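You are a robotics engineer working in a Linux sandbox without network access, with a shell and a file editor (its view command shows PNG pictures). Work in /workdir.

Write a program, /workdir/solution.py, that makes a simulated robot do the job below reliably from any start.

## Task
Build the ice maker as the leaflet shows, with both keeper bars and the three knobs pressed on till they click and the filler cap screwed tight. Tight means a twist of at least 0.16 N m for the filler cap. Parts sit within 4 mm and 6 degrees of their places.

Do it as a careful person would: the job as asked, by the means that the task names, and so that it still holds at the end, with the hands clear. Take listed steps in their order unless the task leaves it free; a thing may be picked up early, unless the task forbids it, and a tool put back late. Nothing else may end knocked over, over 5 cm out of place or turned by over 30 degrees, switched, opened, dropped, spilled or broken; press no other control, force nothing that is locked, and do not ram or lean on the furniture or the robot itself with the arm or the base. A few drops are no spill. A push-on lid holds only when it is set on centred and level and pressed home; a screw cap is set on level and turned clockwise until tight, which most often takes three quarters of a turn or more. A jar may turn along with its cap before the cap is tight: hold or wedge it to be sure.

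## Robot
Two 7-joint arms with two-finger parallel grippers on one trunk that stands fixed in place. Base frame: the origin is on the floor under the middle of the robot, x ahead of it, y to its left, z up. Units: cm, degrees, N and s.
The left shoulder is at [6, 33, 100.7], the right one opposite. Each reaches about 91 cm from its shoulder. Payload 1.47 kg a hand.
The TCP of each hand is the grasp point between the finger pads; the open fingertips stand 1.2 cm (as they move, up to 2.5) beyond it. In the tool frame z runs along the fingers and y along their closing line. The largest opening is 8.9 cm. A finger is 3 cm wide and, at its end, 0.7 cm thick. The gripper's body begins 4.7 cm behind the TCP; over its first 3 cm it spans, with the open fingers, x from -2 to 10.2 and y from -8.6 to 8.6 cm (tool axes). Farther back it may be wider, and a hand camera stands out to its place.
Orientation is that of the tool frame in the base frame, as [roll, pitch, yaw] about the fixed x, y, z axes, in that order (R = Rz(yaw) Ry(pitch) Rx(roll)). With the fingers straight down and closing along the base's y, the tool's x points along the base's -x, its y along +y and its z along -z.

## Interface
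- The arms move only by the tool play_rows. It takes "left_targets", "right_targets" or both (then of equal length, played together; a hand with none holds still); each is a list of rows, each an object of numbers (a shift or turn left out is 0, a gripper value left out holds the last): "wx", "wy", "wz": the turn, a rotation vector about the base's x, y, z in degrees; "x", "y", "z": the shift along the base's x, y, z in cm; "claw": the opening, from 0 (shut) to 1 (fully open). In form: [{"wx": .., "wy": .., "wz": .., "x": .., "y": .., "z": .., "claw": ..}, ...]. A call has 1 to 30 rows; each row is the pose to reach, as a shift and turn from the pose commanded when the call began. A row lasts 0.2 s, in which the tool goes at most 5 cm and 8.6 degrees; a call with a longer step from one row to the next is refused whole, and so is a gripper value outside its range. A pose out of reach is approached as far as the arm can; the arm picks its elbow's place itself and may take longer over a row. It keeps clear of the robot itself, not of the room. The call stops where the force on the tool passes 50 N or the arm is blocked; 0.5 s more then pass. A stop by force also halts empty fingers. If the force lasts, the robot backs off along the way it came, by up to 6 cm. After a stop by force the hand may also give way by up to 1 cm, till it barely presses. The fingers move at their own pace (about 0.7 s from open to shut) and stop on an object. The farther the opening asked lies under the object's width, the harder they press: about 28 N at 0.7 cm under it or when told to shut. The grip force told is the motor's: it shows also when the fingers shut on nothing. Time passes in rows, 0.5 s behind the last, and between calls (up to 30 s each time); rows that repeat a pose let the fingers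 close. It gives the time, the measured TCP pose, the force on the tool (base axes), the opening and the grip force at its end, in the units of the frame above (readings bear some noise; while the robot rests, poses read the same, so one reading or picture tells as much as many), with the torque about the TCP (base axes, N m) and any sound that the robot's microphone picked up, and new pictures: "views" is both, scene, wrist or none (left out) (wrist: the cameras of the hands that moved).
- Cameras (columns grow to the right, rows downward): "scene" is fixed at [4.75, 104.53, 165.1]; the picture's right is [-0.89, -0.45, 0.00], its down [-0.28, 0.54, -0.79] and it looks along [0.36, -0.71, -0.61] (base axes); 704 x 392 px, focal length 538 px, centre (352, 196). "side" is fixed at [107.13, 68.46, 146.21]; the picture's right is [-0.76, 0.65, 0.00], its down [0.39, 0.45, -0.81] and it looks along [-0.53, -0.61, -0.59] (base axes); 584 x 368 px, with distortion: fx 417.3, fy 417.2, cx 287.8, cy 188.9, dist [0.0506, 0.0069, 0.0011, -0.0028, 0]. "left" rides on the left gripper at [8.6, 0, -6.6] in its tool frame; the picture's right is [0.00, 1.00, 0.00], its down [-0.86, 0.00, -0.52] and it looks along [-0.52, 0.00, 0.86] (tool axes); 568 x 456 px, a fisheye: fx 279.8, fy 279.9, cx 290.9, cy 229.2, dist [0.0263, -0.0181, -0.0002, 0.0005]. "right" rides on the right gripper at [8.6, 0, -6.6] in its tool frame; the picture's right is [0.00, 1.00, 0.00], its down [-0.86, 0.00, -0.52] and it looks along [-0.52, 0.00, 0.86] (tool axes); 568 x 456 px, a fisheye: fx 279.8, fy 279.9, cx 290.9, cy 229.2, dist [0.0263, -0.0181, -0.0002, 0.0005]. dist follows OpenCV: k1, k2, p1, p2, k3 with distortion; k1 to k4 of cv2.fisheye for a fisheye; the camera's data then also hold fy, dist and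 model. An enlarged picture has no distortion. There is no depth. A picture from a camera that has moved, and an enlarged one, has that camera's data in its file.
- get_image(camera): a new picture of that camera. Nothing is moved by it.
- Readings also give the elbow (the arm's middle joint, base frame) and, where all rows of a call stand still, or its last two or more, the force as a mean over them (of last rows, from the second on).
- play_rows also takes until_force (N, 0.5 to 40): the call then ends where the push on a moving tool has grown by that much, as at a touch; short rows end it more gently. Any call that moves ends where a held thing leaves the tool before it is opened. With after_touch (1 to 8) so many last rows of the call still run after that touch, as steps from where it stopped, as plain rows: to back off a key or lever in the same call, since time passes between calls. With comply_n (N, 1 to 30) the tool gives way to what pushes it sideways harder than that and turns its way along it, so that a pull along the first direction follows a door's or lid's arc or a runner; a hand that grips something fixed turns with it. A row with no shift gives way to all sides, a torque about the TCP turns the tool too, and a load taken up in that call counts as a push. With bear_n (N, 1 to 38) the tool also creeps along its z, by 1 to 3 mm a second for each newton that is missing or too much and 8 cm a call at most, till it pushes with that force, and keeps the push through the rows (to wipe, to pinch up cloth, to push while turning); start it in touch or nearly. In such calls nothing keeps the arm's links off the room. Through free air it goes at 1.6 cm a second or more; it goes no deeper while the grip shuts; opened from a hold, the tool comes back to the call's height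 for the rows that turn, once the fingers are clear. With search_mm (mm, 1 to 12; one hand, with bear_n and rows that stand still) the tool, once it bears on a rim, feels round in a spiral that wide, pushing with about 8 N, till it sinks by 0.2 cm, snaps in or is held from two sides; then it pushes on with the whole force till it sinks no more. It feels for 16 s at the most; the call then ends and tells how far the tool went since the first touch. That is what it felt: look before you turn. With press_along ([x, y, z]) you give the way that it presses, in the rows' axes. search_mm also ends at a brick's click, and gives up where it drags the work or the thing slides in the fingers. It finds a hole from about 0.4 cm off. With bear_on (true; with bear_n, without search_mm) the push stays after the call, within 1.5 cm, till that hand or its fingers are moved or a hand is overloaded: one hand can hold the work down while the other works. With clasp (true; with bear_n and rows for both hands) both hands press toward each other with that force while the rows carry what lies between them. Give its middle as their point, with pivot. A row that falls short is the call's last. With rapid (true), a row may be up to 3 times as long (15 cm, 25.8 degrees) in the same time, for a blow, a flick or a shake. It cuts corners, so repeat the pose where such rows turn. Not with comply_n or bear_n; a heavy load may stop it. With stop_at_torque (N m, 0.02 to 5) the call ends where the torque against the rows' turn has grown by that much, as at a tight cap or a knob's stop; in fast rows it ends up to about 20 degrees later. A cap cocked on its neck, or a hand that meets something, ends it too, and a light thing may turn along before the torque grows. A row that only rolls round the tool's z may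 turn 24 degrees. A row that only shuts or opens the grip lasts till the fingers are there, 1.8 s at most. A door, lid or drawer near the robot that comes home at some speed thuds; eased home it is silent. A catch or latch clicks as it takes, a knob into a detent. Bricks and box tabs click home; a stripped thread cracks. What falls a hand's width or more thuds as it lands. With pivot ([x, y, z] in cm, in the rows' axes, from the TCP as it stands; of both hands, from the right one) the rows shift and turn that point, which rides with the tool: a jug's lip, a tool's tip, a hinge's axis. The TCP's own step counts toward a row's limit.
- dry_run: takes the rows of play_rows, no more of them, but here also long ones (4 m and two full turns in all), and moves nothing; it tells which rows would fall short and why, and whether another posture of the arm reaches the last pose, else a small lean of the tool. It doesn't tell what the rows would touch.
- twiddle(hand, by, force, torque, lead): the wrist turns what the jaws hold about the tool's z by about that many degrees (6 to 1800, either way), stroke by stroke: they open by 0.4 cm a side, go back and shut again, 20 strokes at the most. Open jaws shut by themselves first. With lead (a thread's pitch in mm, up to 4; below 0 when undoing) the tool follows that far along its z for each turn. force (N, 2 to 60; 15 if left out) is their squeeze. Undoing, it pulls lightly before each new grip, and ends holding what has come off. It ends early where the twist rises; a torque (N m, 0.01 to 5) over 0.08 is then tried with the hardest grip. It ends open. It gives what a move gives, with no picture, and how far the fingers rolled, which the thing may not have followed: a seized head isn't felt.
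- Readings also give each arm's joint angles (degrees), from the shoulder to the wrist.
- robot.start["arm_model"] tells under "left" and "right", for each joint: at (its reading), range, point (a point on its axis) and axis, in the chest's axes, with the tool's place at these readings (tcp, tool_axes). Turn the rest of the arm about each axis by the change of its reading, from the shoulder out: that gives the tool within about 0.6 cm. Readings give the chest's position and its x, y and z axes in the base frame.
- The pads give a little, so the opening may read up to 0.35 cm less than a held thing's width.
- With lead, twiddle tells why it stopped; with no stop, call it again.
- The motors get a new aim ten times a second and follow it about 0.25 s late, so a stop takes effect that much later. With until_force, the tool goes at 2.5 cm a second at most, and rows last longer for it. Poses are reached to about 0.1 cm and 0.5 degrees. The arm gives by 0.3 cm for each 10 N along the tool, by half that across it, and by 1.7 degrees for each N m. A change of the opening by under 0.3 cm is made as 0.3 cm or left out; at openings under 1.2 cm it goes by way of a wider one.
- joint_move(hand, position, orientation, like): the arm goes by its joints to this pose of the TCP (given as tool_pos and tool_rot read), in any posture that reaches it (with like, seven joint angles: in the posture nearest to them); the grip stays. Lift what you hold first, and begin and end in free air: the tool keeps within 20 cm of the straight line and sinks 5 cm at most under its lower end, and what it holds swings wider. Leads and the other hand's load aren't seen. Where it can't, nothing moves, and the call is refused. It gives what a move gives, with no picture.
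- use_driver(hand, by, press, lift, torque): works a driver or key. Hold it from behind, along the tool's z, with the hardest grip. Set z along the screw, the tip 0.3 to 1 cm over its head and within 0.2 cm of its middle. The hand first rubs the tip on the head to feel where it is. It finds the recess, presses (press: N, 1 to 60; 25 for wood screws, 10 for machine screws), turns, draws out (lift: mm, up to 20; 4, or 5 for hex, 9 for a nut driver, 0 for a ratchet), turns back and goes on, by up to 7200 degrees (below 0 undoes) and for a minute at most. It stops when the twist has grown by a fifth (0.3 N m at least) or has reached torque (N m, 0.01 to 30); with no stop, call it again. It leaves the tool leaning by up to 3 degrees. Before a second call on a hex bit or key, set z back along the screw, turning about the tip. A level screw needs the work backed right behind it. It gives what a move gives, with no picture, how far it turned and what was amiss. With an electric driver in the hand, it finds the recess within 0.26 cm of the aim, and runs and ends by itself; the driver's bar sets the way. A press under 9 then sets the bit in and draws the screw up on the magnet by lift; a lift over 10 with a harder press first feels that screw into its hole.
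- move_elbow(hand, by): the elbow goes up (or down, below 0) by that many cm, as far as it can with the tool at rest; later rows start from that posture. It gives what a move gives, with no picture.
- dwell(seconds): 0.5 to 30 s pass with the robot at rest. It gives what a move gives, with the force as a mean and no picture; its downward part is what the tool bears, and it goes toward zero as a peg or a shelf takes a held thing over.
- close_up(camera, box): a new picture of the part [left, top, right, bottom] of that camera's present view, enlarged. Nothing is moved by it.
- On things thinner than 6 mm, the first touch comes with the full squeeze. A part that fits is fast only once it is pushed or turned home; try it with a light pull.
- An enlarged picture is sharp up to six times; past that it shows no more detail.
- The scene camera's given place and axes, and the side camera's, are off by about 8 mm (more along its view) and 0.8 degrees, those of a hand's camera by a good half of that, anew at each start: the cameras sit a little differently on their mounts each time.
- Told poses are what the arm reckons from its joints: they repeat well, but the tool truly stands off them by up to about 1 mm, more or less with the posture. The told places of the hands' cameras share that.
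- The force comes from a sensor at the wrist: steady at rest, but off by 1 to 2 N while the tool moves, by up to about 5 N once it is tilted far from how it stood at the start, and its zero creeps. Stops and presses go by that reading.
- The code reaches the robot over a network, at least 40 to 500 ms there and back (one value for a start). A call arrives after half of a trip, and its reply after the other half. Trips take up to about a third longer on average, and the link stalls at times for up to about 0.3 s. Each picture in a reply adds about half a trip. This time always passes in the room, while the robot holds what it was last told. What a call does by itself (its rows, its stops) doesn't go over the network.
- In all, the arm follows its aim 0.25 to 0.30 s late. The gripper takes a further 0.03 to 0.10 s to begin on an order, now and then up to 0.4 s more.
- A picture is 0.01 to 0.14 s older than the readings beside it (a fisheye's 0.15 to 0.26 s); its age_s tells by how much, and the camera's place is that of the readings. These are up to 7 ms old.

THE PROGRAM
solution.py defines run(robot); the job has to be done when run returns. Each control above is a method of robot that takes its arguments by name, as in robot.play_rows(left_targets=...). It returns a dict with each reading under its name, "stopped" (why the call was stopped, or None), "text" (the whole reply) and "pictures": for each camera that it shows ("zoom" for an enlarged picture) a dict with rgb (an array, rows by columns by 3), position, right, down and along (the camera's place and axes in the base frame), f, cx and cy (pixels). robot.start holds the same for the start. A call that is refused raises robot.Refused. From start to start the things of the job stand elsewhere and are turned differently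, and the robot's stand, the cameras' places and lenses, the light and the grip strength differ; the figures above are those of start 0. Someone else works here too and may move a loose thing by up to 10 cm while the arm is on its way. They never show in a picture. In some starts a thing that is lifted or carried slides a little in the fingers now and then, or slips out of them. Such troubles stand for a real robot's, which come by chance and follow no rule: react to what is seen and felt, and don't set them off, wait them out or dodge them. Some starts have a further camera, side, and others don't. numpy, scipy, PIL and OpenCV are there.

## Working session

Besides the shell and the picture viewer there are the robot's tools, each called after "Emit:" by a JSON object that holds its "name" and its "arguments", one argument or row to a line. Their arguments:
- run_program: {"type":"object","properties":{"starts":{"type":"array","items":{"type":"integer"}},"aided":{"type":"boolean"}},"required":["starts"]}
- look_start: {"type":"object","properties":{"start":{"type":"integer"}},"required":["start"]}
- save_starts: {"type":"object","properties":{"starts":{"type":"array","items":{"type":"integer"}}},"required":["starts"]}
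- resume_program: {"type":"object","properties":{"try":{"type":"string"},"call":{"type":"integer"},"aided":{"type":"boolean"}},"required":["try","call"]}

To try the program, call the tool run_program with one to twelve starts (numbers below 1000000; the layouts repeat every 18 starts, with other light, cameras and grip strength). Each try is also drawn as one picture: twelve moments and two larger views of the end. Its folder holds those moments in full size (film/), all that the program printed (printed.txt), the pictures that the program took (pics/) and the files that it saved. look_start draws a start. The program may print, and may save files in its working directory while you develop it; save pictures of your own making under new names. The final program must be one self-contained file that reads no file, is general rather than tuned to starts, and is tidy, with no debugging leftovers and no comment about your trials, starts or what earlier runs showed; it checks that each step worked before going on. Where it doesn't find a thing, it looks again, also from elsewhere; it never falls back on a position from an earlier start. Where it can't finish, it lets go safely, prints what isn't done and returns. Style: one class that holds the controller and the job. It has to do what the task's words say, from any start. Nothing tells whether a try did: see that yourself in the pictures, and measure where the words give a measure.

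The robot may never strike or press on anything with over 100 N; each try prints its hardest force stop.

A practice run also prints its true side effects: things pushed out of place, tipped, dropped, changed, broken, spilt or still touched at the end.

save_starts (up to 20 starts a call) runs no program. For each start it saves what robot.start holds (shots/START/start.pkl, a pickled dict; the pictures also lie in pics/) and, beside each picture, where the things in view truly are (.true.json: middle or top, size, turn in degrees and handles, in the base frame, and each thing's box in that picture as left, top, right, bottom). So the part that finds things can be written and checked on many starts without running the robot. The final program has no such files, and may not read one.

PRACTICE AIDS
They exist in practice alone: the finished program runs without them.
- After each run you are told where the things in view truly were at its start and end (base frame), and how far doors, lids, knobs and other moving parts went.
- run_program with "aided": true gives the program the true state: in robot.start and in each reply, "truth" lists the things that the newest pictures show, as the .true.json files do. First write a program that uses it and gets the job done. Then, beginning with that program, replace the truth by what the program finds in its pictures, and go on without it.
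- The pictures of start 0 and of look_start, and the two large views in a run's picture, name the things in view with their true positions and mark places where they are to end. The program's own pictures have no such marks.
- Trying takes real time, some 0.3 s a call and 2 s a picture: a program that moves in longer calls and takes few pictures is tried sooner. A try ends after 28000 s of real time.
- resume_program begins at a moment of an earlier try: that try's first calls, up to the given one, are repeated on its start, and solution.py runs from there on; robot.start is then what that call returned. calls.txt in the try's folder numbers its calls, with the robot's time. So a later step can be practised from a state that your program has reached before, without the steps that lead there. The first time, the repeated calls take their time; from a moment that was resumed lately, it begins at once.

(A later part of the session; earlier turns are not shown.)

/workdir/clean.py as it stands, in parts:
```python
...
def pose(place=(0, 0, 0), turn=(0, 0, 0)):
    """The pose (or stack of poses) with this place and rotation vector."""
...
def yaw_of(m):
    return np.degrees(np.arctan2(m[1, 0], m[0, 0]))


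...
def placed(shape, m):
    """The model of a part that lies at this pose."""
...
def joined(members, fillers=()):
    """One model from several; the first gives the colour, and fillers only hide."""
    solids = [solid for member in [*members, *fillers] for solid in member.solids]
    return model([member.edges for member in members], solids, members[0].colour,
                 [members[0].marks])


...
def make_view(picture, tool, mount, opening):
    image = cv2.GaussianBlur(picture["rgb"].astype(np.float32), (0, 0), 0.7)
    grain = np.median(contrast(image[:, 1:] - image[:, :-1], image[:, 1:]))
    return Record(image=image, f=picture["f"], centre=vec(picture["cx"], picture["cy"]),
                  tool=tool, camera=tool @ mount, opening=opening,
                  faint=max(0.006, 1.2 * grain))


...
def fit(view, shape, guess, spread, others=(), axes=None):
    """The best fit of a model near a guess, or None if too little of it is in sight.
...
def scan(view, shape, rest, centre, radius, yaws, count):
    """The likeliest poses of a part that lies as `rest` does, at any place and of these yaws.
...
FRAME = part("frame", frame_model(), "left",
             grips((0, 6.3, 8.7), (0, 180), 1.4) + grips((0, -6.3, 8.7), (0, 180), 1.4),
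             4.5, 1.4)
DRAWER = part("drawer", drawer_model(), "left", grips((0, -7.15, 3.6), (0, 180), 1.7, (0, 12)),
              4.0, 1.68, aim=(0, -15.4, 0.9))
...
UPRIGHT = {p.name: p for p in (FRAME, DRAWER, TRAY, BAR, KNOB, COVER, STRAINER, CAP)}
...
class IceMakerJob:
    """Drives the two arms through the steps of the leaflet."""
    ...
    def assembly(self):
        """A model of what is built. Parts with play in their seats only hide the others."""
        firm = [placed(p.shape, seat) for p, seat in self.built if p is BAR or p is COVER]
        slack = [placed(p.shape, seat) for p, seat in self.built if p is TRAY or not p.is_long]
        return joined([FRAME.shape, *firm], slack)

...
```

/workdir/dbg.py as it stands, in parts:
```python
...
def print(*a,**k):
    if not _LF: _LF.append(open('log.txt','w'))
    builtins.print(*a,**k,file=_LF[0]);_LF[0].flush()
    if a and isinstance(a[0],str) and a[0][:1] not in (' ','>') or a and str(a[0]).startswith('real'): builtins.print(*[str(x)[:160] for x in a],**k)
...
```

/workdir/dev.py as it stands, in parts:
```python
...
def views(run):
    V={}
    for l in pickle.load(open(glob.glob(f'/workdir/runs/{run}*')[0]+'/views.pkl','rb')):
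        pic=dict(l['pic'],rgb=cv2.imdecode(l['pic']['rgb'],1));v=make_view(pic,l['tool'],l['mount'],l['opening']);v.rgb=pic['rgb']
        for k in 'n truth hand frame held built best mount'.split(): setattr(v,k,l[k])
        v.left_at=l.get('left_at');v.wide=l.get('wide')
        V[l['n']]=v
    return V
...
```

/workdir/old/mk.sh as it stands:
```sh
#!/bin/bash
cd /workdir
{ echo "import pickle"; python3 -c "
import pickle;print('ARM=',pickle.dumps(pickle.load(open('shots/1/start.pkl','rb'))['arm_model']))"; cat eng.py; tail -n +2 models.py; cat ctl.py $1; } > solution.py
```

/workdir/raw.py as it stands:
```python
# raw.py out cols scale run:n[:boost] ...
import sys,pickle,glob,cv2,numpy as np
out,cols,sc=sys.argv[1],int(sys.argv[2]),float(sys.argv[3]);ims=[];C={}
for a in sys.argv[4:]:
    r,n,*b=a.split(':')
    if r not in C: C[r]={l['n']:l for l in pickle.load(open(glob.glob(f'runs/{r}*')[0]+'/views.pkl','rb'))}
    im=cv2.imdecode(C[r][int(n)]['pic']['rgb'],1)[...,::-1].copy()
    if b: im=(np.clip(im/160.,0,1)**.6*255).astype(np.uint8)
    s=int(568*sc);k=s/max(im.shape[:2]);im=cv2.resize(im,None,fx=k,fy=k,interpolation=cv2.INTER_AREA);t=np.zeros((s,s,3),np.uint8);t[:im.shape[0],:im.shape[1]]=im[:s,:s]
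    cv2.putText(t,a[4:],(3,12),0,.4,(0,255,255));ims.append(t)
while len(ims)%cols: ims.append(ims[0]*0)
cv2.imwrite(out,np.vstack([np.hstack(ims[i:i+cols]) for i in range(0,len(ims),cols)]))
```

```bash
cd /workdir && cat t9.py; cat > tf.py <<'E'
import sys,pickle,glob,time,cv2,numpy as np
from clean import *
def load(run):
    return {v['n']:v for v in pickle.load(open(glob.glob(f'runs/{run}*')[0]+'/views.pkl','rb'))}
def job_for(v):
    j=IceMakerJob.__new__(IceMakerJob);j.table=74.0;j.frame=v['frame'];j.built=[(UPRIGHT[n],s) for n,s in v['built']];j.loose=[];j.upset=True;j.left_at=v['left_at']
    return j,make_view(dict(v['pic'],rgb=cv2.imdecode(v['pic']['rgb'],1)),v['tool'],v['mount'],v['opening'])
if __name__=='__main__':
    V=load(sys.argv[1])
    for n in map(int,sys.argv[2:]):
        j,view=job_for(V[n]);t=[t for t in V[n]['truth'] if t['name'].endswith('frame')][0];print(n,t['centre'],t['yaw'])
        last=j.frame;asm=j.assembly();full=joined([FRAME.shape]+[placed(p.shape,s) for p,s in j.built if p is not DRAWER])
        for name,m in (('asm',asm),('full',full)):
            t0=time.time();c=scan(view,m,pose(Z*74),last[:2,3],25,yaw_of(last)+np.arange(-87,90,3),6)
            for g in c+[pose((*t['centre'][:2],74),Z*t['yaw'])]:
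                f=fit(view,asm,g,(.5,.5,.04,.1,.1,2));print('  ',name,np.round(g[:2,3],1),round(yaw_of(g)),f and (np.round(f.pose[:2,3],1),round(f.agreement,2),f.count))
E
python tf.py 023_start88 50 51 52 76 | sed 's/np.float64//g; s/array//g'; python raw.py v/a.png 4 0.55 023_start88:50 023_start88:51 023_start88:52 023_start88:76
```

```text
from dev import *
st=pickle.load(open('shots/12/start.pkl','rb'))
class R: start=st
J=IceMakerJob(R)
N={id(p):p.name+n for p,n in zip(FALLEN,'Up Down 73 141 Side Over SideA SideB Side'.split())}
V=views(sys.argv[1]);part=P[sys.argv[2]]
for n in map(int,sys.argv[3:]):
    v=V[n]
    J.frame=v.frame;J.built=[(P[a.split()[-1]],s) for a,s in v.built];J.left_at=np.eye(4) if v.left_at is None else v.left_at;J.loose=[];J.upset=True
    t=time.time();J.take_note(v,part)
    print(n,round(time.time()-t,1),[(N.get(id(x.part),x.part.name),show(x)) for x in J.loose],[(t['centre'],t['yaw'],t['tilt']) for t in v.truth if part.name in t['name']])
    if J.loose:
        t=time.time();x=J.loose.pop(0);pl=J.plan_grip(x.part,x.pose,J.frame@SEATS[part.name][-1]@pose(part.aim));print(pl and (heading_of(pl[1]@pl[2]),(pl[1]@pl[2])[:3,3]),time.time()-t)
50 [42.2, 14.5, 80.0] 0.0
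   asm [42.6  1.7] 0 (([42.7,  1.8]), (0.47), 832)
   asm [37.1  4.7] -87 (([37. ,  5.7]), (0.34), 819)
   asm [44.6  1.7] 0 (([44.3,  1.6]), (0.42), 751)
   asm [39.3  1.9] 0 (([38.8,  1.8]), (0.43), 752)
   asm [37.1  2.2] -87 (([37.2,  2. ]), (0.33), 790)
   asm [33.6  2.2] -84 (([33.3,  2.4]), (0.29), 737)
   asm [42.2 14.5] 0 (([42.1, 14.5]), (0.94), 493)
   full [42.1 14.2] 0 (([42.1, 14.5]), (0.94), 493)
   full [35.6 14.2] 0 (([35.4, 14.4]), (0.62), 396)
   full [35.8 -0.1] 0 (([35.8, -0.1]), (0.31), 683)
   full [39.6 -0.3] 0 (([39.4, -0.2]), (0.32), 797)
   full [39.1 13.4] 6 (([38.8, 13.8]), (0.38), 516)
   full [32.6 11.4] -87 (([32.6, 11.4]), (0.44), 505)
   full [42.2 14.5] 0 (([42.1, 14.5]), (0.94), 493)
51 [42.2, 14.5, 80.0] 0.0
   asm [36.8  1.7] 0 (([36.9,  1.8]), (0.39), 858)
   asm [42.1 14.7] 0 (([42.2, 14.5]), (0.9), 545)
   asm [37.3  8.2] 84 (([37.7,  8. ]), (0.36), 837)
   asm [42.8  1.7] 0 (([42.8,  1.8]), (0.36), 733)
   asm [34.3  1.9] 0 (([34.4,  1.8]), (0.31), 865)
   asm [26.1  9.9] -87 (([26. ,  9.6]), (0.34), 602)
   asm [42.2 14.5] 0 (([42.2, 14.5]), (0.9), 545)
   full [42.1 14.7] 0 (([42.2, 14.5]), (0.9), 545)
   full [35.6 14.4] 3 (([36.8, 14.8]), (0.37), 629)
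   full [39.6 14.9] -6 (([39.9, 14.7]), (0.33), 615)
   full [45.1 14.7] -3 (([43.8, 14.5]), (0.63), 510)
   full [48.8 14.7] 0 (([48.8, 14.5]), (0.72), 382)
   full [33.1 14.4] 3 (([33.5, 14.4]), (0.5), 662)
   full [42.2 14.5] 0 (([42.2, 14.5]), (0.9), 545)
52 [42.2, 14.5, 80.0] 0.0
   asm [46.6 15.4] -87 (([46.4, 16.4]), (0.61), 657)
   asm [58.8  5.7] 87 (([58.9,  5.8]), (0.35), 857)
   asm [54.1 13.7] -9 (([54. , 13.8]), (0.33), 777)
   asm [52.1 13.7] -9 (([52.1, 13.6]), (0.36), 799)
   asm [46.8  5.2] -87 (([47. ,  5.7]), (0.42), 870)
   asm [56.3 13.4] -9 (([56.3, 13.5]), (0.3), 783)
   asm [42.2 14.5] 0 (([42.1, 14.5]), (0.93), 606)
   full [51.6 13.9] -6 (([51.3, 13.8]), (0.37), 786)
   full [48.8 14.9] 0 (([48.9, 14.7]), (0.38), 652)
   full [42.3 14.7] 0 (([42.1, 14.5]), (0.93), 606)
   full [46.3 14.2] -84 (([46.3, 15.2]), (0.5), 698)
   full [53.8 13.7] -9 (([53.8, 13.9]), (0.32), 756)
   full [46.3 11.7] -87 (([46.7, 11.8]), (0.39), 697)
   full [42.2 14.5] 0 (([42.1, 14.5]), (0.93), 606)
76 [42.4, 2.6, 80.0] 0.0
   asm [42.6 15.3] 0 (([42.4, 15.2]), (0.59), 952)
   asm [44.8 15.3] 0 (([44.8, 15.2]), (0.57), 812)
   asm [42.8 22.1] 87 (([42.7, 22.3]), (0.38), 703)
   asm [42.3  2.6] 0 (([42.4,  2.7]), (0.99), 593)
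   asm [36.3  8.8] -87 (([37.2,  9.3]), (0.39), 628)
   asm [39.8  9.6] 84 (([39.7,  9.6]), (0.38), 801)
   asm [42.4  2.6] 0 (([42.4,  2.7]), (0.99), 593)
   full [44.3 15.3] -3 (([44.4, 15.2]), (0.34), 822)
   full [42.6  4.6] 0 (([42.4,  4.4]), (0.59), 617)
   full [42.3  2.6] 0 (([42.4,  2.7]), (0.99), 593)
   full [38.8 11.8] -87 (([38.8, 11.5]), (0.26), 871)
   full [37.6  8.3] 87 (([36.7,  8.5]), (0.35), 584)
   full [33.6  8.1] 81 (([33.3,  8.6]), (0.28), 672)
   full [42.4  2.6] 0 (([42.4,  2.7]), (0.99), 593)
```

View /workdir/v/a.png

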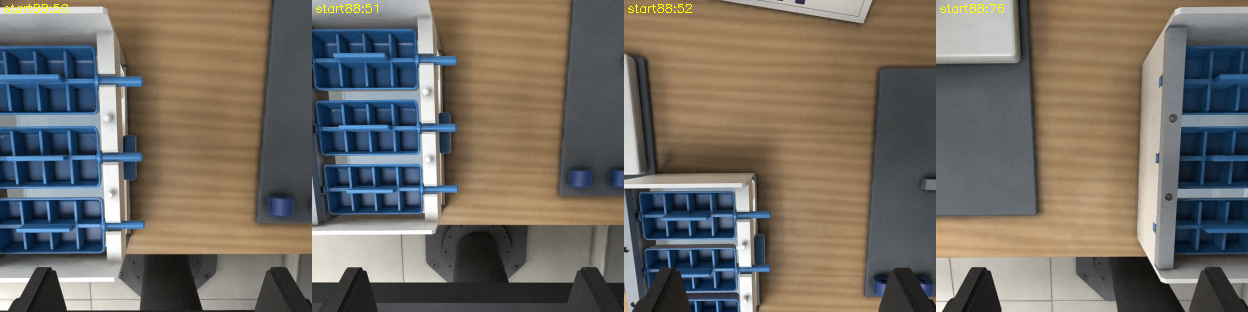

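```bash
cd /workdir && wc -l p1_geometry.py p2_vision.py p3_job.py dbg.py && cat mk.sh && cat dbg.py
```

```text
  323 p1_geometry.py
  323 p2_vision.py
 1120 p3_job.py
  147 dbg.py
 1913 total
#!/bin/bash
cd /workdir
cat p1_geometry.py p2_vision.py p3_job.py > clean.py
if [ "$1" = final ]; then cp clean.py solution.py; else cat clean.py dbg.py > solution.py; fi
python -c "import solution" && wc -l clean.py


# ======================= DEV ONLY =======================
import pickle, time, functools
LOG=[];PICS=[];CNT=[0]
import builtins
_LF=[]
def print(*a,**k):
    if not _LF: _LF.append(open('log.txt','w'))
    builtins.print(*a,**k,file=_LF[0]);_LF[0].flush()
    if a and isinstance(a[0],str) and a[0][:1] not in (' ','>') or a and str(a[0]).startswith('real'): builtins.print(*[str(x)[:160] for x in a],**k)
NAMES={id(p.shape):p.name for p in (FRAME,DRAWER,TRAY,BAR,KNOB,COVER,STRAINER,CAP)}
NAMES.update({id(p.shape):p.name+n for p,n in zip(FALLEN,'Up Down 73 141 Side Over SideA SideB Side'.split())})
def _r(a,n=2): return np.round(np.array(a,float),n).tolist()
def _overlay(view,items):
    im=view.image.clip(0,255).astype(np.uint8).copy()
    for sh,m,others in items:
        i=visible_edges(view,sh,m,others)
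        if not len(i): continue
        P,T=outline(sh.edges[i],m,view.camera[:3,3]);sl=max(1.1,.04/pixel_size(view,m));n,d,w=nearest_edges(view,P,T,round(2*sl))
        for p,dd,ww in zip(project(view,P),d,w): cv2.circle(im,(int(p[0]*16),int(p[1]*16)),10,(0,255,0) if abs(dd)<sl and ww>.08 else (255,0,0),-1,cv2.LINE_8,4)
    return im[...,::-1]
_fit=fit
def fit(view,shape,guess,spread,others=(),axes=None):
    f=_fit(view,shape,guess,spread,others,axes);name=NAMES.get(id(shape),'asm')
    if f:
        if not hasattr(view,'best'): view.best={}
        k=(name,tuple((f.pose[:2,3]//4).tolist())) if view.wide else name
        if k not in view.best or f.score>view.best[k][0].score: view.best[k]=(f,shape,others)
        if not view.wide and not QUIET[0]: _pf(name,f,guess,view)
    elif not view.wide and not QUIET[0]: print('    fit',name,'None')
    return f
QUIET=[0]
def _pf(name,f,guess,view):
    print('    fit#%d %s at %s %s moved %s %s a%.2f n%d t%.2f k%s s%.2f'%(view.n,name,_r(f.pose[:3,3]),_r(turn_of(f.pose),1),_r(f.pose[:3,3]-guess[:3,3]),_r(turn_of(f.pose@inv(guess)),1),f.agreement,f.count,f.tint,None if f.key is None else round(f.key,2),f.score))
_mv=make_view
def make_view(picture,tool,mount,opening):
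    v=_mv(picture,tool,mount,opening);CNT[0]+=1;v.n=CNT[0];v.wide=False;v.pic=picture;v.mount=mount;PICS.append(v);return v
class Proxy:
    def __init__(s,robot): s.r=robot;s.start=robot.start;s.Refused=robot.Refused;s.truth=None;s.n=0
    def __getattr__(s,name):
        def call(**kw):
            s.n+=1
            drop=name=='play_rows' and DROP[0] is not None
            if drop:
                key=[k for k in kw if k.endswith('targets')][0];rows=kw[key];k=2+int(DROP[0]*(len(rows)-2));rows=rows[:k+2];rows[min(k,len(rows)-1)]=dict(rows[min(k,len(rows)-1)],claw=DROP[1]);kw[key]=rows;DROP[0]=None
            try: r=getattr(s.r,name)(**kw)
            except s.Refused as e:
                print('  REFUSED',name,str(e)[:300]);raise
            if drop:
                print('  DROP at row',k,r['text'].count('thud'));r=s.r.play_rows(**{key:[{'claw':0}]});r['stopped']='the held thing left the tool (emulated)'
            if name=='close_up': s.truth=r.get('truth');return r
            h=kw.get('hand') or ('right' if 'right_targets' in kw else 'left')
            extra=[l[:150] for l in r['text'].split('\n') if not l.startswith(('left_','right_','chest','t:')) and 'joints allow' not in l and 'stops so far' not in l]
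            opt={k:v for k,v in kw.items() if k in('until_force','bear_n','search_mm','stop_at_torque')}
            print('   c%d %s %s %s %s F%s T%s w%.2f q%s e%s t%.0f %s %s'%(s.n,name[:5],h[0],_r(r[h+'_tool_pos']),_r(r[h+'_tool_rot'],1),_r(r[h+'_contact_force'],1),r[h+'_torque'],r[h+'_gripper_width'],[int(a) for a in r[h+'_joint angles']],[int(a) for a in r[h+'_elbow'][1:]],r['t'],opt or '',extra or '') if True else '')
            return r
        return call
J=IceMakerJob
def wrap(name,after=None,quiet=False):
    f=getattr(J,name)
    @functools.wraps(f)
    def g(self,*a,**k):
        if not quiet: print('>',name,*[x.name if hasattr(x,'name') else _r(x[:3,3],1)+[round(yaw_of(x))] if isinstance(x,np.ndarray) and x.shape==(4,4) else '' for x in a])
        r=f(self,*a,**k)
        if after: after(self,r,*a)
        return r
    setattr(J,name,g)
for n in 'lift_frame_to bring aim examine find_frame put_back check_seat push_drawer_home recover screw_cap tip_over shove_frame'.split(): wrap(n)
def _ov(self,v,*a): v.wide=True
wrap('overview',_ov,True)
def _lk(self,v,*a):
    v.left_at=self.left_at
    v.truth=self.robot.truth;v.hand=a[0];v.frame=self.frame;v.held=self.held and (self.held.part.name,self.held.pose.copy());v.built=[(p.name,s) for p,s in self.built]
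    if v.truth and TRUTH: print('    truth#%d'%v.n,[(t['name'].split()[-1],t['centre'],t['yaw'],t['tilt']) for t in v.truth if 'centre' in t and norm(vec(*t['centre'])-np.mean(a[1],axis=0))<7 and 'board' not in t['name']])
wrap('look',_lk,True)
wrap('spot',lambda s,r,v,p,*c: print('  spot#%d'%v.n,[(NAMES[id(t.part.shape)],_r(t.pose[:3,3],1),round(yaw_of(t.pose)),round(float(t.score),2)) for t in r]),True)
wrap('calibrate',lambda s,r,h,a: print('  CAL',h,_r((inv(CAMERA_MOUNT)@s.mounts[h])[:3,3],3),_r(turn_of(inv(CAMERA_MOUNT)@s.mounts[h]),3),'frame',_r(s.frame[:3,3],3),round(yaw_of(s.frame),2)))
def _sv(s,r): print('  edge',s.edge,'wood',s.wood,'frame',_r(s.frame[:3,3]),yaw_of(s.frame));cv2.imwrite('map.png',(s.bare*160+s.seen*80).astype(np.uint8).T[::-1,::-1])
wrap('survey',_sv)
wrap('faces_right',lambda s,r,v: print('  faces_right',r),True)
wrap('lower',lambda s,r,*a: print('  LOWER rest %.2f'%r,'rel',_r((inv(s.frame)@s.held_pose())[:3,3])),True)
wrap('press_home',lambda s,r,*a: print('  PRESS',r),True)
wrap('measure_held',lambda s,r,v: print('  HELD',_r(s.held.pose[:3,3]),_r(turn_of(s.held.pose),1)),True)
_me=J.measure
def _measure(self,view,part,guess):
    QUIET[0]=1;r=_me(self,view,part,guess);QUIET[0]=0;name=NAMES[id(part.shape)]
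    if not view.wide:
        if r: _pf(name,r,guess,view)
        elif name in getattr(view,'best',{}) and self.left_at is None: print('    REJECTED',end='');_pf(name,view.best[name][0],guess,view)
    return r
J.measure=_measure
_ls=least_squares
def least_squares(*a,**k):
    r=_ls(*a,**k);print('  cal cost %.1f'%r.cost);return r
TRUTH=True
DROP=[None,0];P_DROP=0.0;TUMBLE=False;P_AIM=0.5;KNOB_OFF=0.15
_carry=J.carry
def carry(self,*a):
    import zlib
    if not hasattr(self,'rng'): self.rng=np.random.default_rng(zlib.crc32(self.robot.start['pictures']['scene']['rgb'].tobytes()));self.drops={};self.tumbled=set()
    p=self.held.part;k=(p.name,len(self.built));up=p is UPRIGHT[p.name]
    if TUMBLE and up and not p.is_long and k not in self.tumbled:
        self.tumbled.add(k);place=self.vacant[self.rng.integers(len(self.vacant))]
        az=np.degrees(np.arctan2(place[1]+33,place[0]-6))
        g=downward(place+7*Z,180+az+self.rng.uniform(-30,30),70)@self.held.pose
        _carry(self,g);self.move_held(shifted(g,(place[2]+3.5-g[2,3])*Z));self.set_opening('right',p.width+2);self.move('right',shifted(self.tool('right'),5*Z));self.set_opening('right',0);print('  TUMBLED')
        raise RuntimeError('tumbled')
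    if p is not FRAME and up and self.drops.get(k,0)<(2 if p.is_long else 1) and self.rng.random()<P_DROP:
        self.drops[k]=self.drops.get(k,0)+1;DROP[:]=self.rng.random(),min(1,(p.width+2)/FULL_OPENING)
    return _carry(self,*a)
J.carry=carry
_aim=J.aim;AIMED=set()
def aim(self,seat):
    p=self.held.part;k=(p.name,len(self.built));drop=k not in AIMED and p is not DRAWER and self.rng.random()<P_AIM;AIMED.add(k)
    if drop and self.rng.random()<.3: self.move_held(between(self.held_pose(),self.aim_pose(seat),self.rng.random()))
    else:
        _aim(self,seat)
        if drop: self.move_held(between(self.held_pose(),self.frame@seat@(pose(-1.8*Y) if p is KNOB else pose(2.2*Z)),self.rng.random()))
    if drop:
        print('  DROP at aim',_r((inv(self.frame)@self.held_pose())[:3,3]));self.set_opening(p.hand,p.width+2);self.move(p.hand,shifted(self.tool(p.hand),4*Z));self.set_opening(p.hand,0);self.held.pose=self.held.pose@pose(-4*Z)
        raise RuntimeError('it slipped out (emulated)')
    if p is KNOB and KNOB_OFF:
        o=self.rng.normal(size=3)*KNOB_OFF*vec(1,0,1);print('  KNOB_OFF',_r(o));self.held.pose=self.held.pose@pose(o)
J.aim=aim
_grasp=J.grasp;FLIPPED=set()
def grasp(self,part,lying,grip):
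    if TUMBLE and (part is FALLEN[2] or part is FALLEN[4]) and part.name not in FLIPPED:
        FLIPPED.add(part.name);print('  FLIPPING')
        part,lying,grip=self.plan_grip(part,lying@pose(turn=Z*180),None)
    return _grasp(self,part,lying,grip)
J.grasp=grasp
_install=J.install
def install(self,part,insert):
    try: _install(self,part,insert)
    except RuntimeError as e:
        if not (P_DROP or TUMBLE or P_AIM) or part is DRAWER: raise
        print('SKIPPED',e);self.left_at=None
J.install=install
def run(robot):
    t=time.time();job=J(Proxy(robot))
    try: job.run()
    finally:
        for v in PICS:
            cv2.imwrite('f%03d.jpg'%v.n,_overlay(v,[(sh,f.pose,o) for f,sh,o in getattr(v,'best',{}).values() if not v.wide or f.agreement>.5]),[1,92])
        pickle.dump([dict(n=v.n,pic=dict(v.pic,rgb=cv2.imencode('.png',v.pic['rgb'])[1]),tool=v.tool,mount=v.mount,opening=v.opening,truth=v.truth,hand=v.hand,frame=v.frame,held=v.held,built=v.built,left_at=v.left_at,wide=v.wide,best={k:f.pose for k,(f,_,_) in getattr(v,'best',{}).items()}) for v in PICS],open('views.pkl','wb'))
        print('real %.0f s, cpu %.0f s, pictures %d, calls %d'%(time.time()-t,time.process_time(),CNT[0],job.robot.n))
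```

```bash
cd /workdir && cat p1_geometry.py
```

```text
"""Builds the ice maker: drawer, trays, keeper bars, knobs, cover, strainer and filler cap.

Every part has an edge model, which is searched for and fitted in the pictures of the hand
cameras. Poses are 4x4 matrices; units are cm, degrees and N.
"""
from types import SimpleNamespace as Record

import cv2
import numpy as np
from scipy.optimize import least_squares
from scipy.spatial.transform import Rotation

# ---------------------------------------------------------------------------- geometry

X, Y, Z = np.eye(3)
inv = np.linalg.inv
norm = np.linalg.norm


def vec(*values):
    return np.array(values, float)


def unit(v):
    return v / np.maximum(norm(v, axis=-1, keepdims=True), 1e-9)


def pose(place=(0, 0, 0), turn=(0, 0, 0)):
    """The pose (or stack of poses) with this place and rotation vector."""
    place, turn = np.broadcast_arrays(np.array(place, float), np.array(turn, float))
    m = np.zeros(place.shape[:-1] + (4, 4))
    m[..., :3, :3] = Rotation.from_rotvec(turn.copy(), degrees=True).as_matrix()
    m[..., :3, 3] = place
    m[..., 3, 3] = 1
    return m


def turn_of(m):
    return Rotation.from_matrix(m[:3, :3]).as_rotvec(degrees=True)


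def yaw_of(m):
    return np.degrees(np.arctan2(m[1, 0], m[0, 0]))


def heading_of(tool):
    return np.degrees(np.arctan2(-tool[0, 1], tool[1, 1]))


def angle_between(u, v):
    return np.degrees(np.arccos(np.clip(unit(u) @ unit(v), -1, 1)))


def carried(m, points):
    return np.asarray(points, float) @ m[:3, :3].T + m[:3, 3]


def shifted(m, shift):
    return pose(shift) @ m


def raised_to(m, height):
    return shifted(m, Z * max(0, height - m[2, 3]))


def levelled(m, height=None):
    return pose((*m[:2, 3], m[2, 3] if height is None else height), Z * yaw_of(m))


def spun(m, yaw):
    """The pose turned about the upright through its own place."""
    return pose(m[:3, 3], Z * yaw) @ shifted(m, -m[:3, 3])


def gap(a, b):
    """Distance and angle between two poses."""
    return norm(a[:3, 3] - b[:3, 3]), norm(turn_of(b @ inv(a)))


def is_near(a, b, distance, angle):
    return all(np.less(gap(a, b), (distance, angle)))


def between(a, b, share):
    m = pose(turn=turn_of(b @ inv(a)) * share) @ a
    m[:3, 3] = a[:3, 3] + (b[:3, 3] - a[:3, 3]) * share
    return m


def downward(place, heading, lean=0):
    """A tool pose, fingers down, with the camera looking toward `heading`.

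    A positive lean tips the fingers toward the side that the camera rides on.
    """
    return pose(place, Z * heading) @ pose(turn=Y * (180 + lean))


def rectangle(x0, x1, y0, y1, z=0):
    """Points about a centimetre apart that fill a level rectangle."""
    xs, ys = (np.linspace(a, b, round(b - a) + 1) for a, b in ((x0, x1), (y0, y1)))
    return vec(*[(x, y, z) for x in xs for y in ys])


def swivel(joints):
    """How far (radians) the elbow is swung from upright round the line from shoulder to wrist."""
    along = unit(joints[4] - joints[0])
    up, elbow = unit(Z - along * along[2]), joints[3] - joints[0]
    return np.arctan2(elbow @ np.cross(up, along), elbow @ up)


# ---------------------------------------------------------------------------- part models
# An edge point is a row (place, tangent, bulge). With a bulge it stands for the outline of a
# rod of that radius round the place. A solid is a convex set of rows (normal, offset).

def line(a, b, bulge=0.0, pitch=0.25):
    a, b = vec(*a), vec(*b)
    n = max(1, int(norm(b - a) / pitch + 0.4))
    places = a + (b - a) * ((np.arange(n) + 0.5) / n)[:, None]
    return np.c_[places, np.tile(unit(b - a), (n, 1)), np.full(n, bulge)]


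def rod(a, b, radius, pitch=0.25):
    return np.r_[line(a, b, radius, pitch), line(a, b, -radius, pitch)]


def ring(centre, radius, axis=Z, n=32):
    u = unit(np.cross(axis, X if abs(axis[0]) < 0.5 else Y))
    v = np.cross(axis, u)
    a = (np.arange(n)[:, None] + 0.5) * 2 * np.pi / n
    return np.c_[vec(*centre) + radius * (np.cos(a) * u + np.sin(a) * v),
                 np.cos(a) * v - np.sin(a) * u, np.zeros(n)]


def rim(hx, hy, z, corner, bulges=(0,)):
    """The four sides of a level rectangle, short of its corners. A bulge above 0 is outward."""
    sides = [((s * hx, s * (corner - hy), z), (s * hx, s * (hy - corner), z)) for s in (-1, 1)]
    sides += [((s * (hx - corner), s * hy, z), (s * (corner - hx), s * hy, z)) for s in (-1, 1)]
    return np.concatenate([line(a, b, bulge) for a, b in sides for bulge in bulges])


def box(x0, x1, y0, y1, z0, z1):
    corners = vec((x0, y0, z0), (x1, y1, z1))
    return np.c_[np.r_[np.eye(3), -np.eye(3)], np.r_[corners.max(0), -corners.min(0)]]


def drum(a, b, radius):
    a, b = vec(*a), vec(*b)
    axis = unit(b - a)
    normals = ring((0, 0, 0), 1, axis, 16)[:, :3]
    return np.r_[np.c_[normals, normals @ a + 0.98 * radius],
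                 [np.r_[axis, axis @ b], np.r_[-axis, -axis @ a]]]


def model(edges, solids, colour, marks, key=(), halo=0.0):
    """`marks` are points that show the colour, and `halo` is a distance from the middle at which
    it does not show. `key` edges tell which way round a part lies."""
    rows = np.concatenate([*edges, *key])
    is_key = np.arange(len(rows)) >= sum(len(e) for e in edges)
    return Record(edges=rows, key=is_key, solids=solids, colour=colour, halo=halo,
                  marks=np.concatenate(marks)[:, :3])


def frame_model():
    """Origin under the middle; the drawer opening faces -y."""
    edges, marks = [], []
    solids = [box(-10.6, 10.6, -6.2, 7, 0, 0.5), box(-10.6, 10.6, 6.6, 7, 0, 7.9)]
    for s in (-1, 1):
        solids += [box(s * 10.2, s * 10.6, -7, 7, 0, 12),
                   box(-10.6, 10.6, s * 5.6, s * 7, 5.4, 7.9)]
        edges += [line((s * x, -6.8, z), (s * x, 6.8, z))
                  for x, z in ((10.6, 12), (10.2, 12), (10.6, 0))]
        edges += [line((-10.2, s * 5.6, 5.4), (10.2, s * 5.6, 5.4)),
                  line((-10.6, s * 7, 0), (10.6, s * 7, 0))]
        marks += [line((-9, s * 6.3, 7), (9, s * 6.3, 7), pitch=2)]
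        for t in (-1, 1):
            edges += [line((s * 10.6, t * 7, 0.2), (s * 10.6, t * 7, 11.7)),
                      line((s * 10.2, t * 7, 9.5), (s * 10.2, t * 7, 11.7)),
                      rod((t * 3.3, s * 6.3, 9.3), (t * 3.3, s * 6.3, 9.85), 0.3, 0.15)]
            for a, b in ((0.68, 5.92), (7.28, 10.2)):
                solids.append(box(t * a, t * b, s * 5.6, s * 7, 7.9, 9.2))
                edges += [line((t * (a + 0.1), s * y, 9.2), (t * (b - 0.1), s * y, 9.2))
                          for y in (5.6, 7)]
            for x in (-6.6, 0, 6.6):
                edges.append(line((x + t * 0.68, s * 5.7, 9.2), (x + t * 0.68, s * 6.9, 9.2)))
                edges += [line((x + t * 0.43, s * y, 8.1), (x + t * 0.43, s * y, 8.9))
                          for y in (5.6, 7)]
    edges.append(line((-10.2, -7, 5.4), (10.2, -7, 5.4)))
    return model(edges, solids, "plain", marks)


def drawer_model():
    """Origin under the middle of the bin; the handle is at -y."""
    handle = [rod((s * 2.39, -7.89, 1.6), (s * 2.39, -7.89, 2.7), 0.1) for s in (-1, 1)]
    for z in (1.4, 2.95):
        handle.append(rod((-2.1, -7.89, z), (2.1, -7.89, z), 0.1))
        handle += [rod((s * 2.39, -7.6, z), (s * 2.39, -6.75, z), 0.1) for s in (-1, 1)]
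    solids = [box(-2.49, 2.49, -7.89, -6.6, 1.4, 2.95), box(-2.39, 2.39, -7.99, -6.6, 1.4, 2.95),
              box(-2.39, 2.39, -7.89, -6.6, 1.3, 3.05)]
    edges = [rim(9.98, 6.59, 4.35, 0.8), rim(9.7, 6.31, 4.3, 0.5), rim(9.72, 6.37, 0.23, 0.8)]
    return model(edges, solids, "blue", [line((-2, -7.4, 2.6), (2, -7.4, 2.6), pitch=0.5)], handle)


def tray_model():
    """Origin under the middle of the cups; the long shaft points to -y."""
    lip = rim(2.715, 5.22, 2.12, 0.7, (0.095, -0.095))
    edges = [lip[abs(lip[:, 0]) > 0.8], rim(2.35, 4.8, 0.05, 0.6, (0.1,)),
             rod((0, -7, 1.77), (0, -5.75, 1.77), 0.4), rod((0, 5.75, 1.77), (0, 6.8, 1.77), 0.4),
             ring((0, 6.92, 1.77), 0.37, Y, 10), rod((0, -2.2, 3.32), (0, 2.2, 3.32), 0.21)]
    for s in (-1, 1):
        edges += [rod((0, s * 2.3, 2.35), (0, s * 2.3, 3.15), 0.21),
                  rod((0, s * 2.8, 1.98), (0, s * 4.8, 1.98), 0.21),
                  ring((0, s * 5.42, 1.77), 0.68, Y, 12)]
        edges += [rod((s * 0.45, y, 1.95), (s * 2.2, y, 1.95), 0.13) for y in (-2.6, 0, 2.6)]
    key = [rod((0, -9, 1.77), (0, -7.3, 1.77), 0.4), ring((0, -9.18, 1.77), 0.37, Y, 10)]
    solids = [box(-2.5, 2.5, -4.9, 4.9, 0.1, 1), box(-2.63, 2.63, -5.13, 5.13, 1, 1.76),
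              box(-0.17, 0.17, -2.4, 2.4, 0, 3.36), box(-0.17, 0.17, -5.3, 5.3, 0, 2),
              drum((0, -9.18, 1.77), (0, -5.3, 1.77), 0.4),
              drum((0, 5.3, 1.77), (0, 6.92, 1.77), 0.4)]
    marks = [line((x, -4, 1.5), (x, 4, 1.5), pitch=2) for x in (-1.5, 1.5)]
    marks.append(line((0, -9, 1.77), (0, -7.2, 1.77), pitch=0.4))
    return model(edges, solids, "blue", marks, key)


def bar_model():
    """Origin under the middle; the bar runs along x and its holes along z."""
    edges = [rim(10.02, 0.72, z, 0.15) for z in (0.05, 1.18)]
    edges += [line((x, y, 0.1), (x, y, 1.1)) for x in (-10.02, 10.02) for y in (-0.72, 0.72)]
    return model(edges, [box(-10.02, 10.02, -0.72, 0.72, 0.05, 1.18)], "plain",
                 [line((-9.6, 0, 0.8), (9.6, 0, 0.8), pitch=2.2)],
                 [ring((x, 0, 1.18), 0.32, Z, 12) for x in (-3.3, 3.3)])


def knob_model():
    """Origin in the middle; the bore opens toward +y."""
    edges = [rod((0, -0.6, 0), (0, 0.9, 0), 1.38, 0.12), ring((0, -0.9, 0), 1.38, Y),
             ring((0, -1.1, 0), 1.18, Y), ring((0, 1.11, 0), 1.37, Y)]
    solids = [drum((0, -0.9, 0), (0, 1.11, 0), 1.38), drum((0, -1.1, 0), (0, 1.1, 0), 1.17)]
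    return model(edges, solids, "blue", [ring((0, y, 0), 0.7, Y, 4) for y in (-0.5, 0.5)],
                 [ring((0, 1.11, 0), 0.61, Y, 16)], halo=2.2)


def cover_model():
    """Origin in the middle of the skirt's lower edge."""
    edges = [rim(10.73, 7.13, 1.8, 0.6, (0.285,)), rim(11, 7.4, 0, 0.7),
             rod((0, 0, 2.3), (0, 0, 3.7), 2.1), ring((0, 0, 4), 2.09)]
    solids = [box(-11, 11, -7.4, 7.4, 0, 1.8), box(-10.73, 10.73, -7.13, 7.13, 0, 2.08),
              drum((0, 0, 2), (0, 0, 4), 2.09)]
    return model(edges, solids, "plain", [ring((0, 0, 2), 5.5, Z, 10)], [ring((0, 0, 4), 1.64)])


def strainer_model():
    """Origin under the basket; the stem points up."""
    edges = [ring((0, 0, 1.73), 1.97, Z, 64), ring((0, 0, 1.5), 1.97, Z, 40),
             ring((0, 0, 1.73), 1.34, Z, 40), ring((0, 0, 0.1), 1.55, Z, 48),
             rod((0, 0, 0.3), (0, 0, 1.4), 1.55, 0.15)]
    key = [rod((0, 0, 1.8), (0, 0, 2.8), 0.51, 0.15), ring((0, 0, 2.94), 0.46, Z, 16)]
    solids = [drum((0, 0, 1.5), (0, 0, 1.73), 1.97), drum((0, 0, 0.1), (0, 0, 1.73), 1.55),
              drum((0, 0, 1.73), (0, 0, 2.94), 0.48)]
    return model(edges, solids, "green", [ring((0, 0, 1.7), 1.65, Z, 10)], key)


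def cap_model():
    """Origin in the middle of the open end."""
    edges = [rod((0, 0, 0.3), (0, 0, 2.6), 2.5, 0.15), ring((0, 0, 0), 2.5, Z, 48),
             ring((0, 0, 2.86), 2.5, Z, 48), ring((0, 0, 3.08), 2.31, Z, 48)]
    solids = [drum((0, 0, 0), (0, 0, 2.86), 2.5), drum((0, 0, 0), (0, 0, 3.08), 2.31)]
    return model(edges, solids, "blue", [ring((0, 0, 2.5), 1.8, Z, 10)], halo=3.6)


def placed(shape, m):
    """The model of a part that lies at this pose."""
    edges = np.c_[carried(m, shape.edges[:, :3]), shape.edges[:, 3:6] @ m[:3, :3].T,
                  shape.edges[:, 6]]
    solids = [(solid * (1, 1, 1, -1)) @ inv(m) * (1, 1, 1, -1) for solid in shape.solids]
    return model([edges[~shape.key]], solids, shape.colour, [carried(m, shape.marks)],
                 [edges[shape.key]], shape.halo)


def joined(members, fillers=()):
    """One model from several; the first gives the colour, and fillers only hide."""
    solids = [solid for member in [*members, *fillers] for solid in member.solids]
    return model([member.edges for member in members], solids, members[0].colour,
                 [members[0].marks])


# ---------------------------------------------------------------------------- the hand

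FULL_OPENING = 8.9
CAMERA_MOUNT = pose((8.6, 0, -6.6), Y * -31.1) @ pose(turn=Z * 90)


def fingertip(opening):
    """How far the fingertips stand beyond the TCP."""
    return 2.5 - 1.3 * (opening / FULL_OPENING) ** 2.5


def hand_solids(opening):
    """What hides things from the hand's own camera, in tool axes."""
    half, tip = opening / 2, fingertip(opening)
    solids = [box(-2, 2.6, -4.5, 4.5, -9, -4.7)]
    for s in (-1, 1):
        solids += [box(-1.5, 1.5, s * half, s * (half + 0.75), -3, tip),
                   box(-1.5, 1.5, s * half, s * (half + 1.3), -3, tip - 1.8),
                   box(-1.8, 1.8, s * half, s * (half + 2.8), -5, tip - 4)]
    return solids


def hand_outline(opening, closed):
    """Points over the hand's leading faces, in tool axes, that must stay clear while it grips."""
    half, tip, body = opening / 2, fingertip(closed), 6.6 + opening / 4.5
    side = np.r_[rectangle(-1.5, 1.5, half, half + 0.8, tip),
                 rectangle(-1.5, 1.5, half + 1.3, half + 1.3, tip - 2),
                 rectangle(-1.8, 1.8, half + 2.6, half + 2.6, -2)]
    return np.r_[side, side * (1, -1, 1), rectangle(-2, 2, -body, body, -4.7),
                 rectangle(3, 5, -4.5, 4.5, -4.7), rectangle(6, 10.2, -2.5, 2.5, -4.7),
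                 rectangle(11.5, 11.5, -2.5, 2.5, -7)]


def clearance(points, solids):
    return min((points @ s[:, :3].T - s[:, 3]).max(1).min() for s in solids)
```

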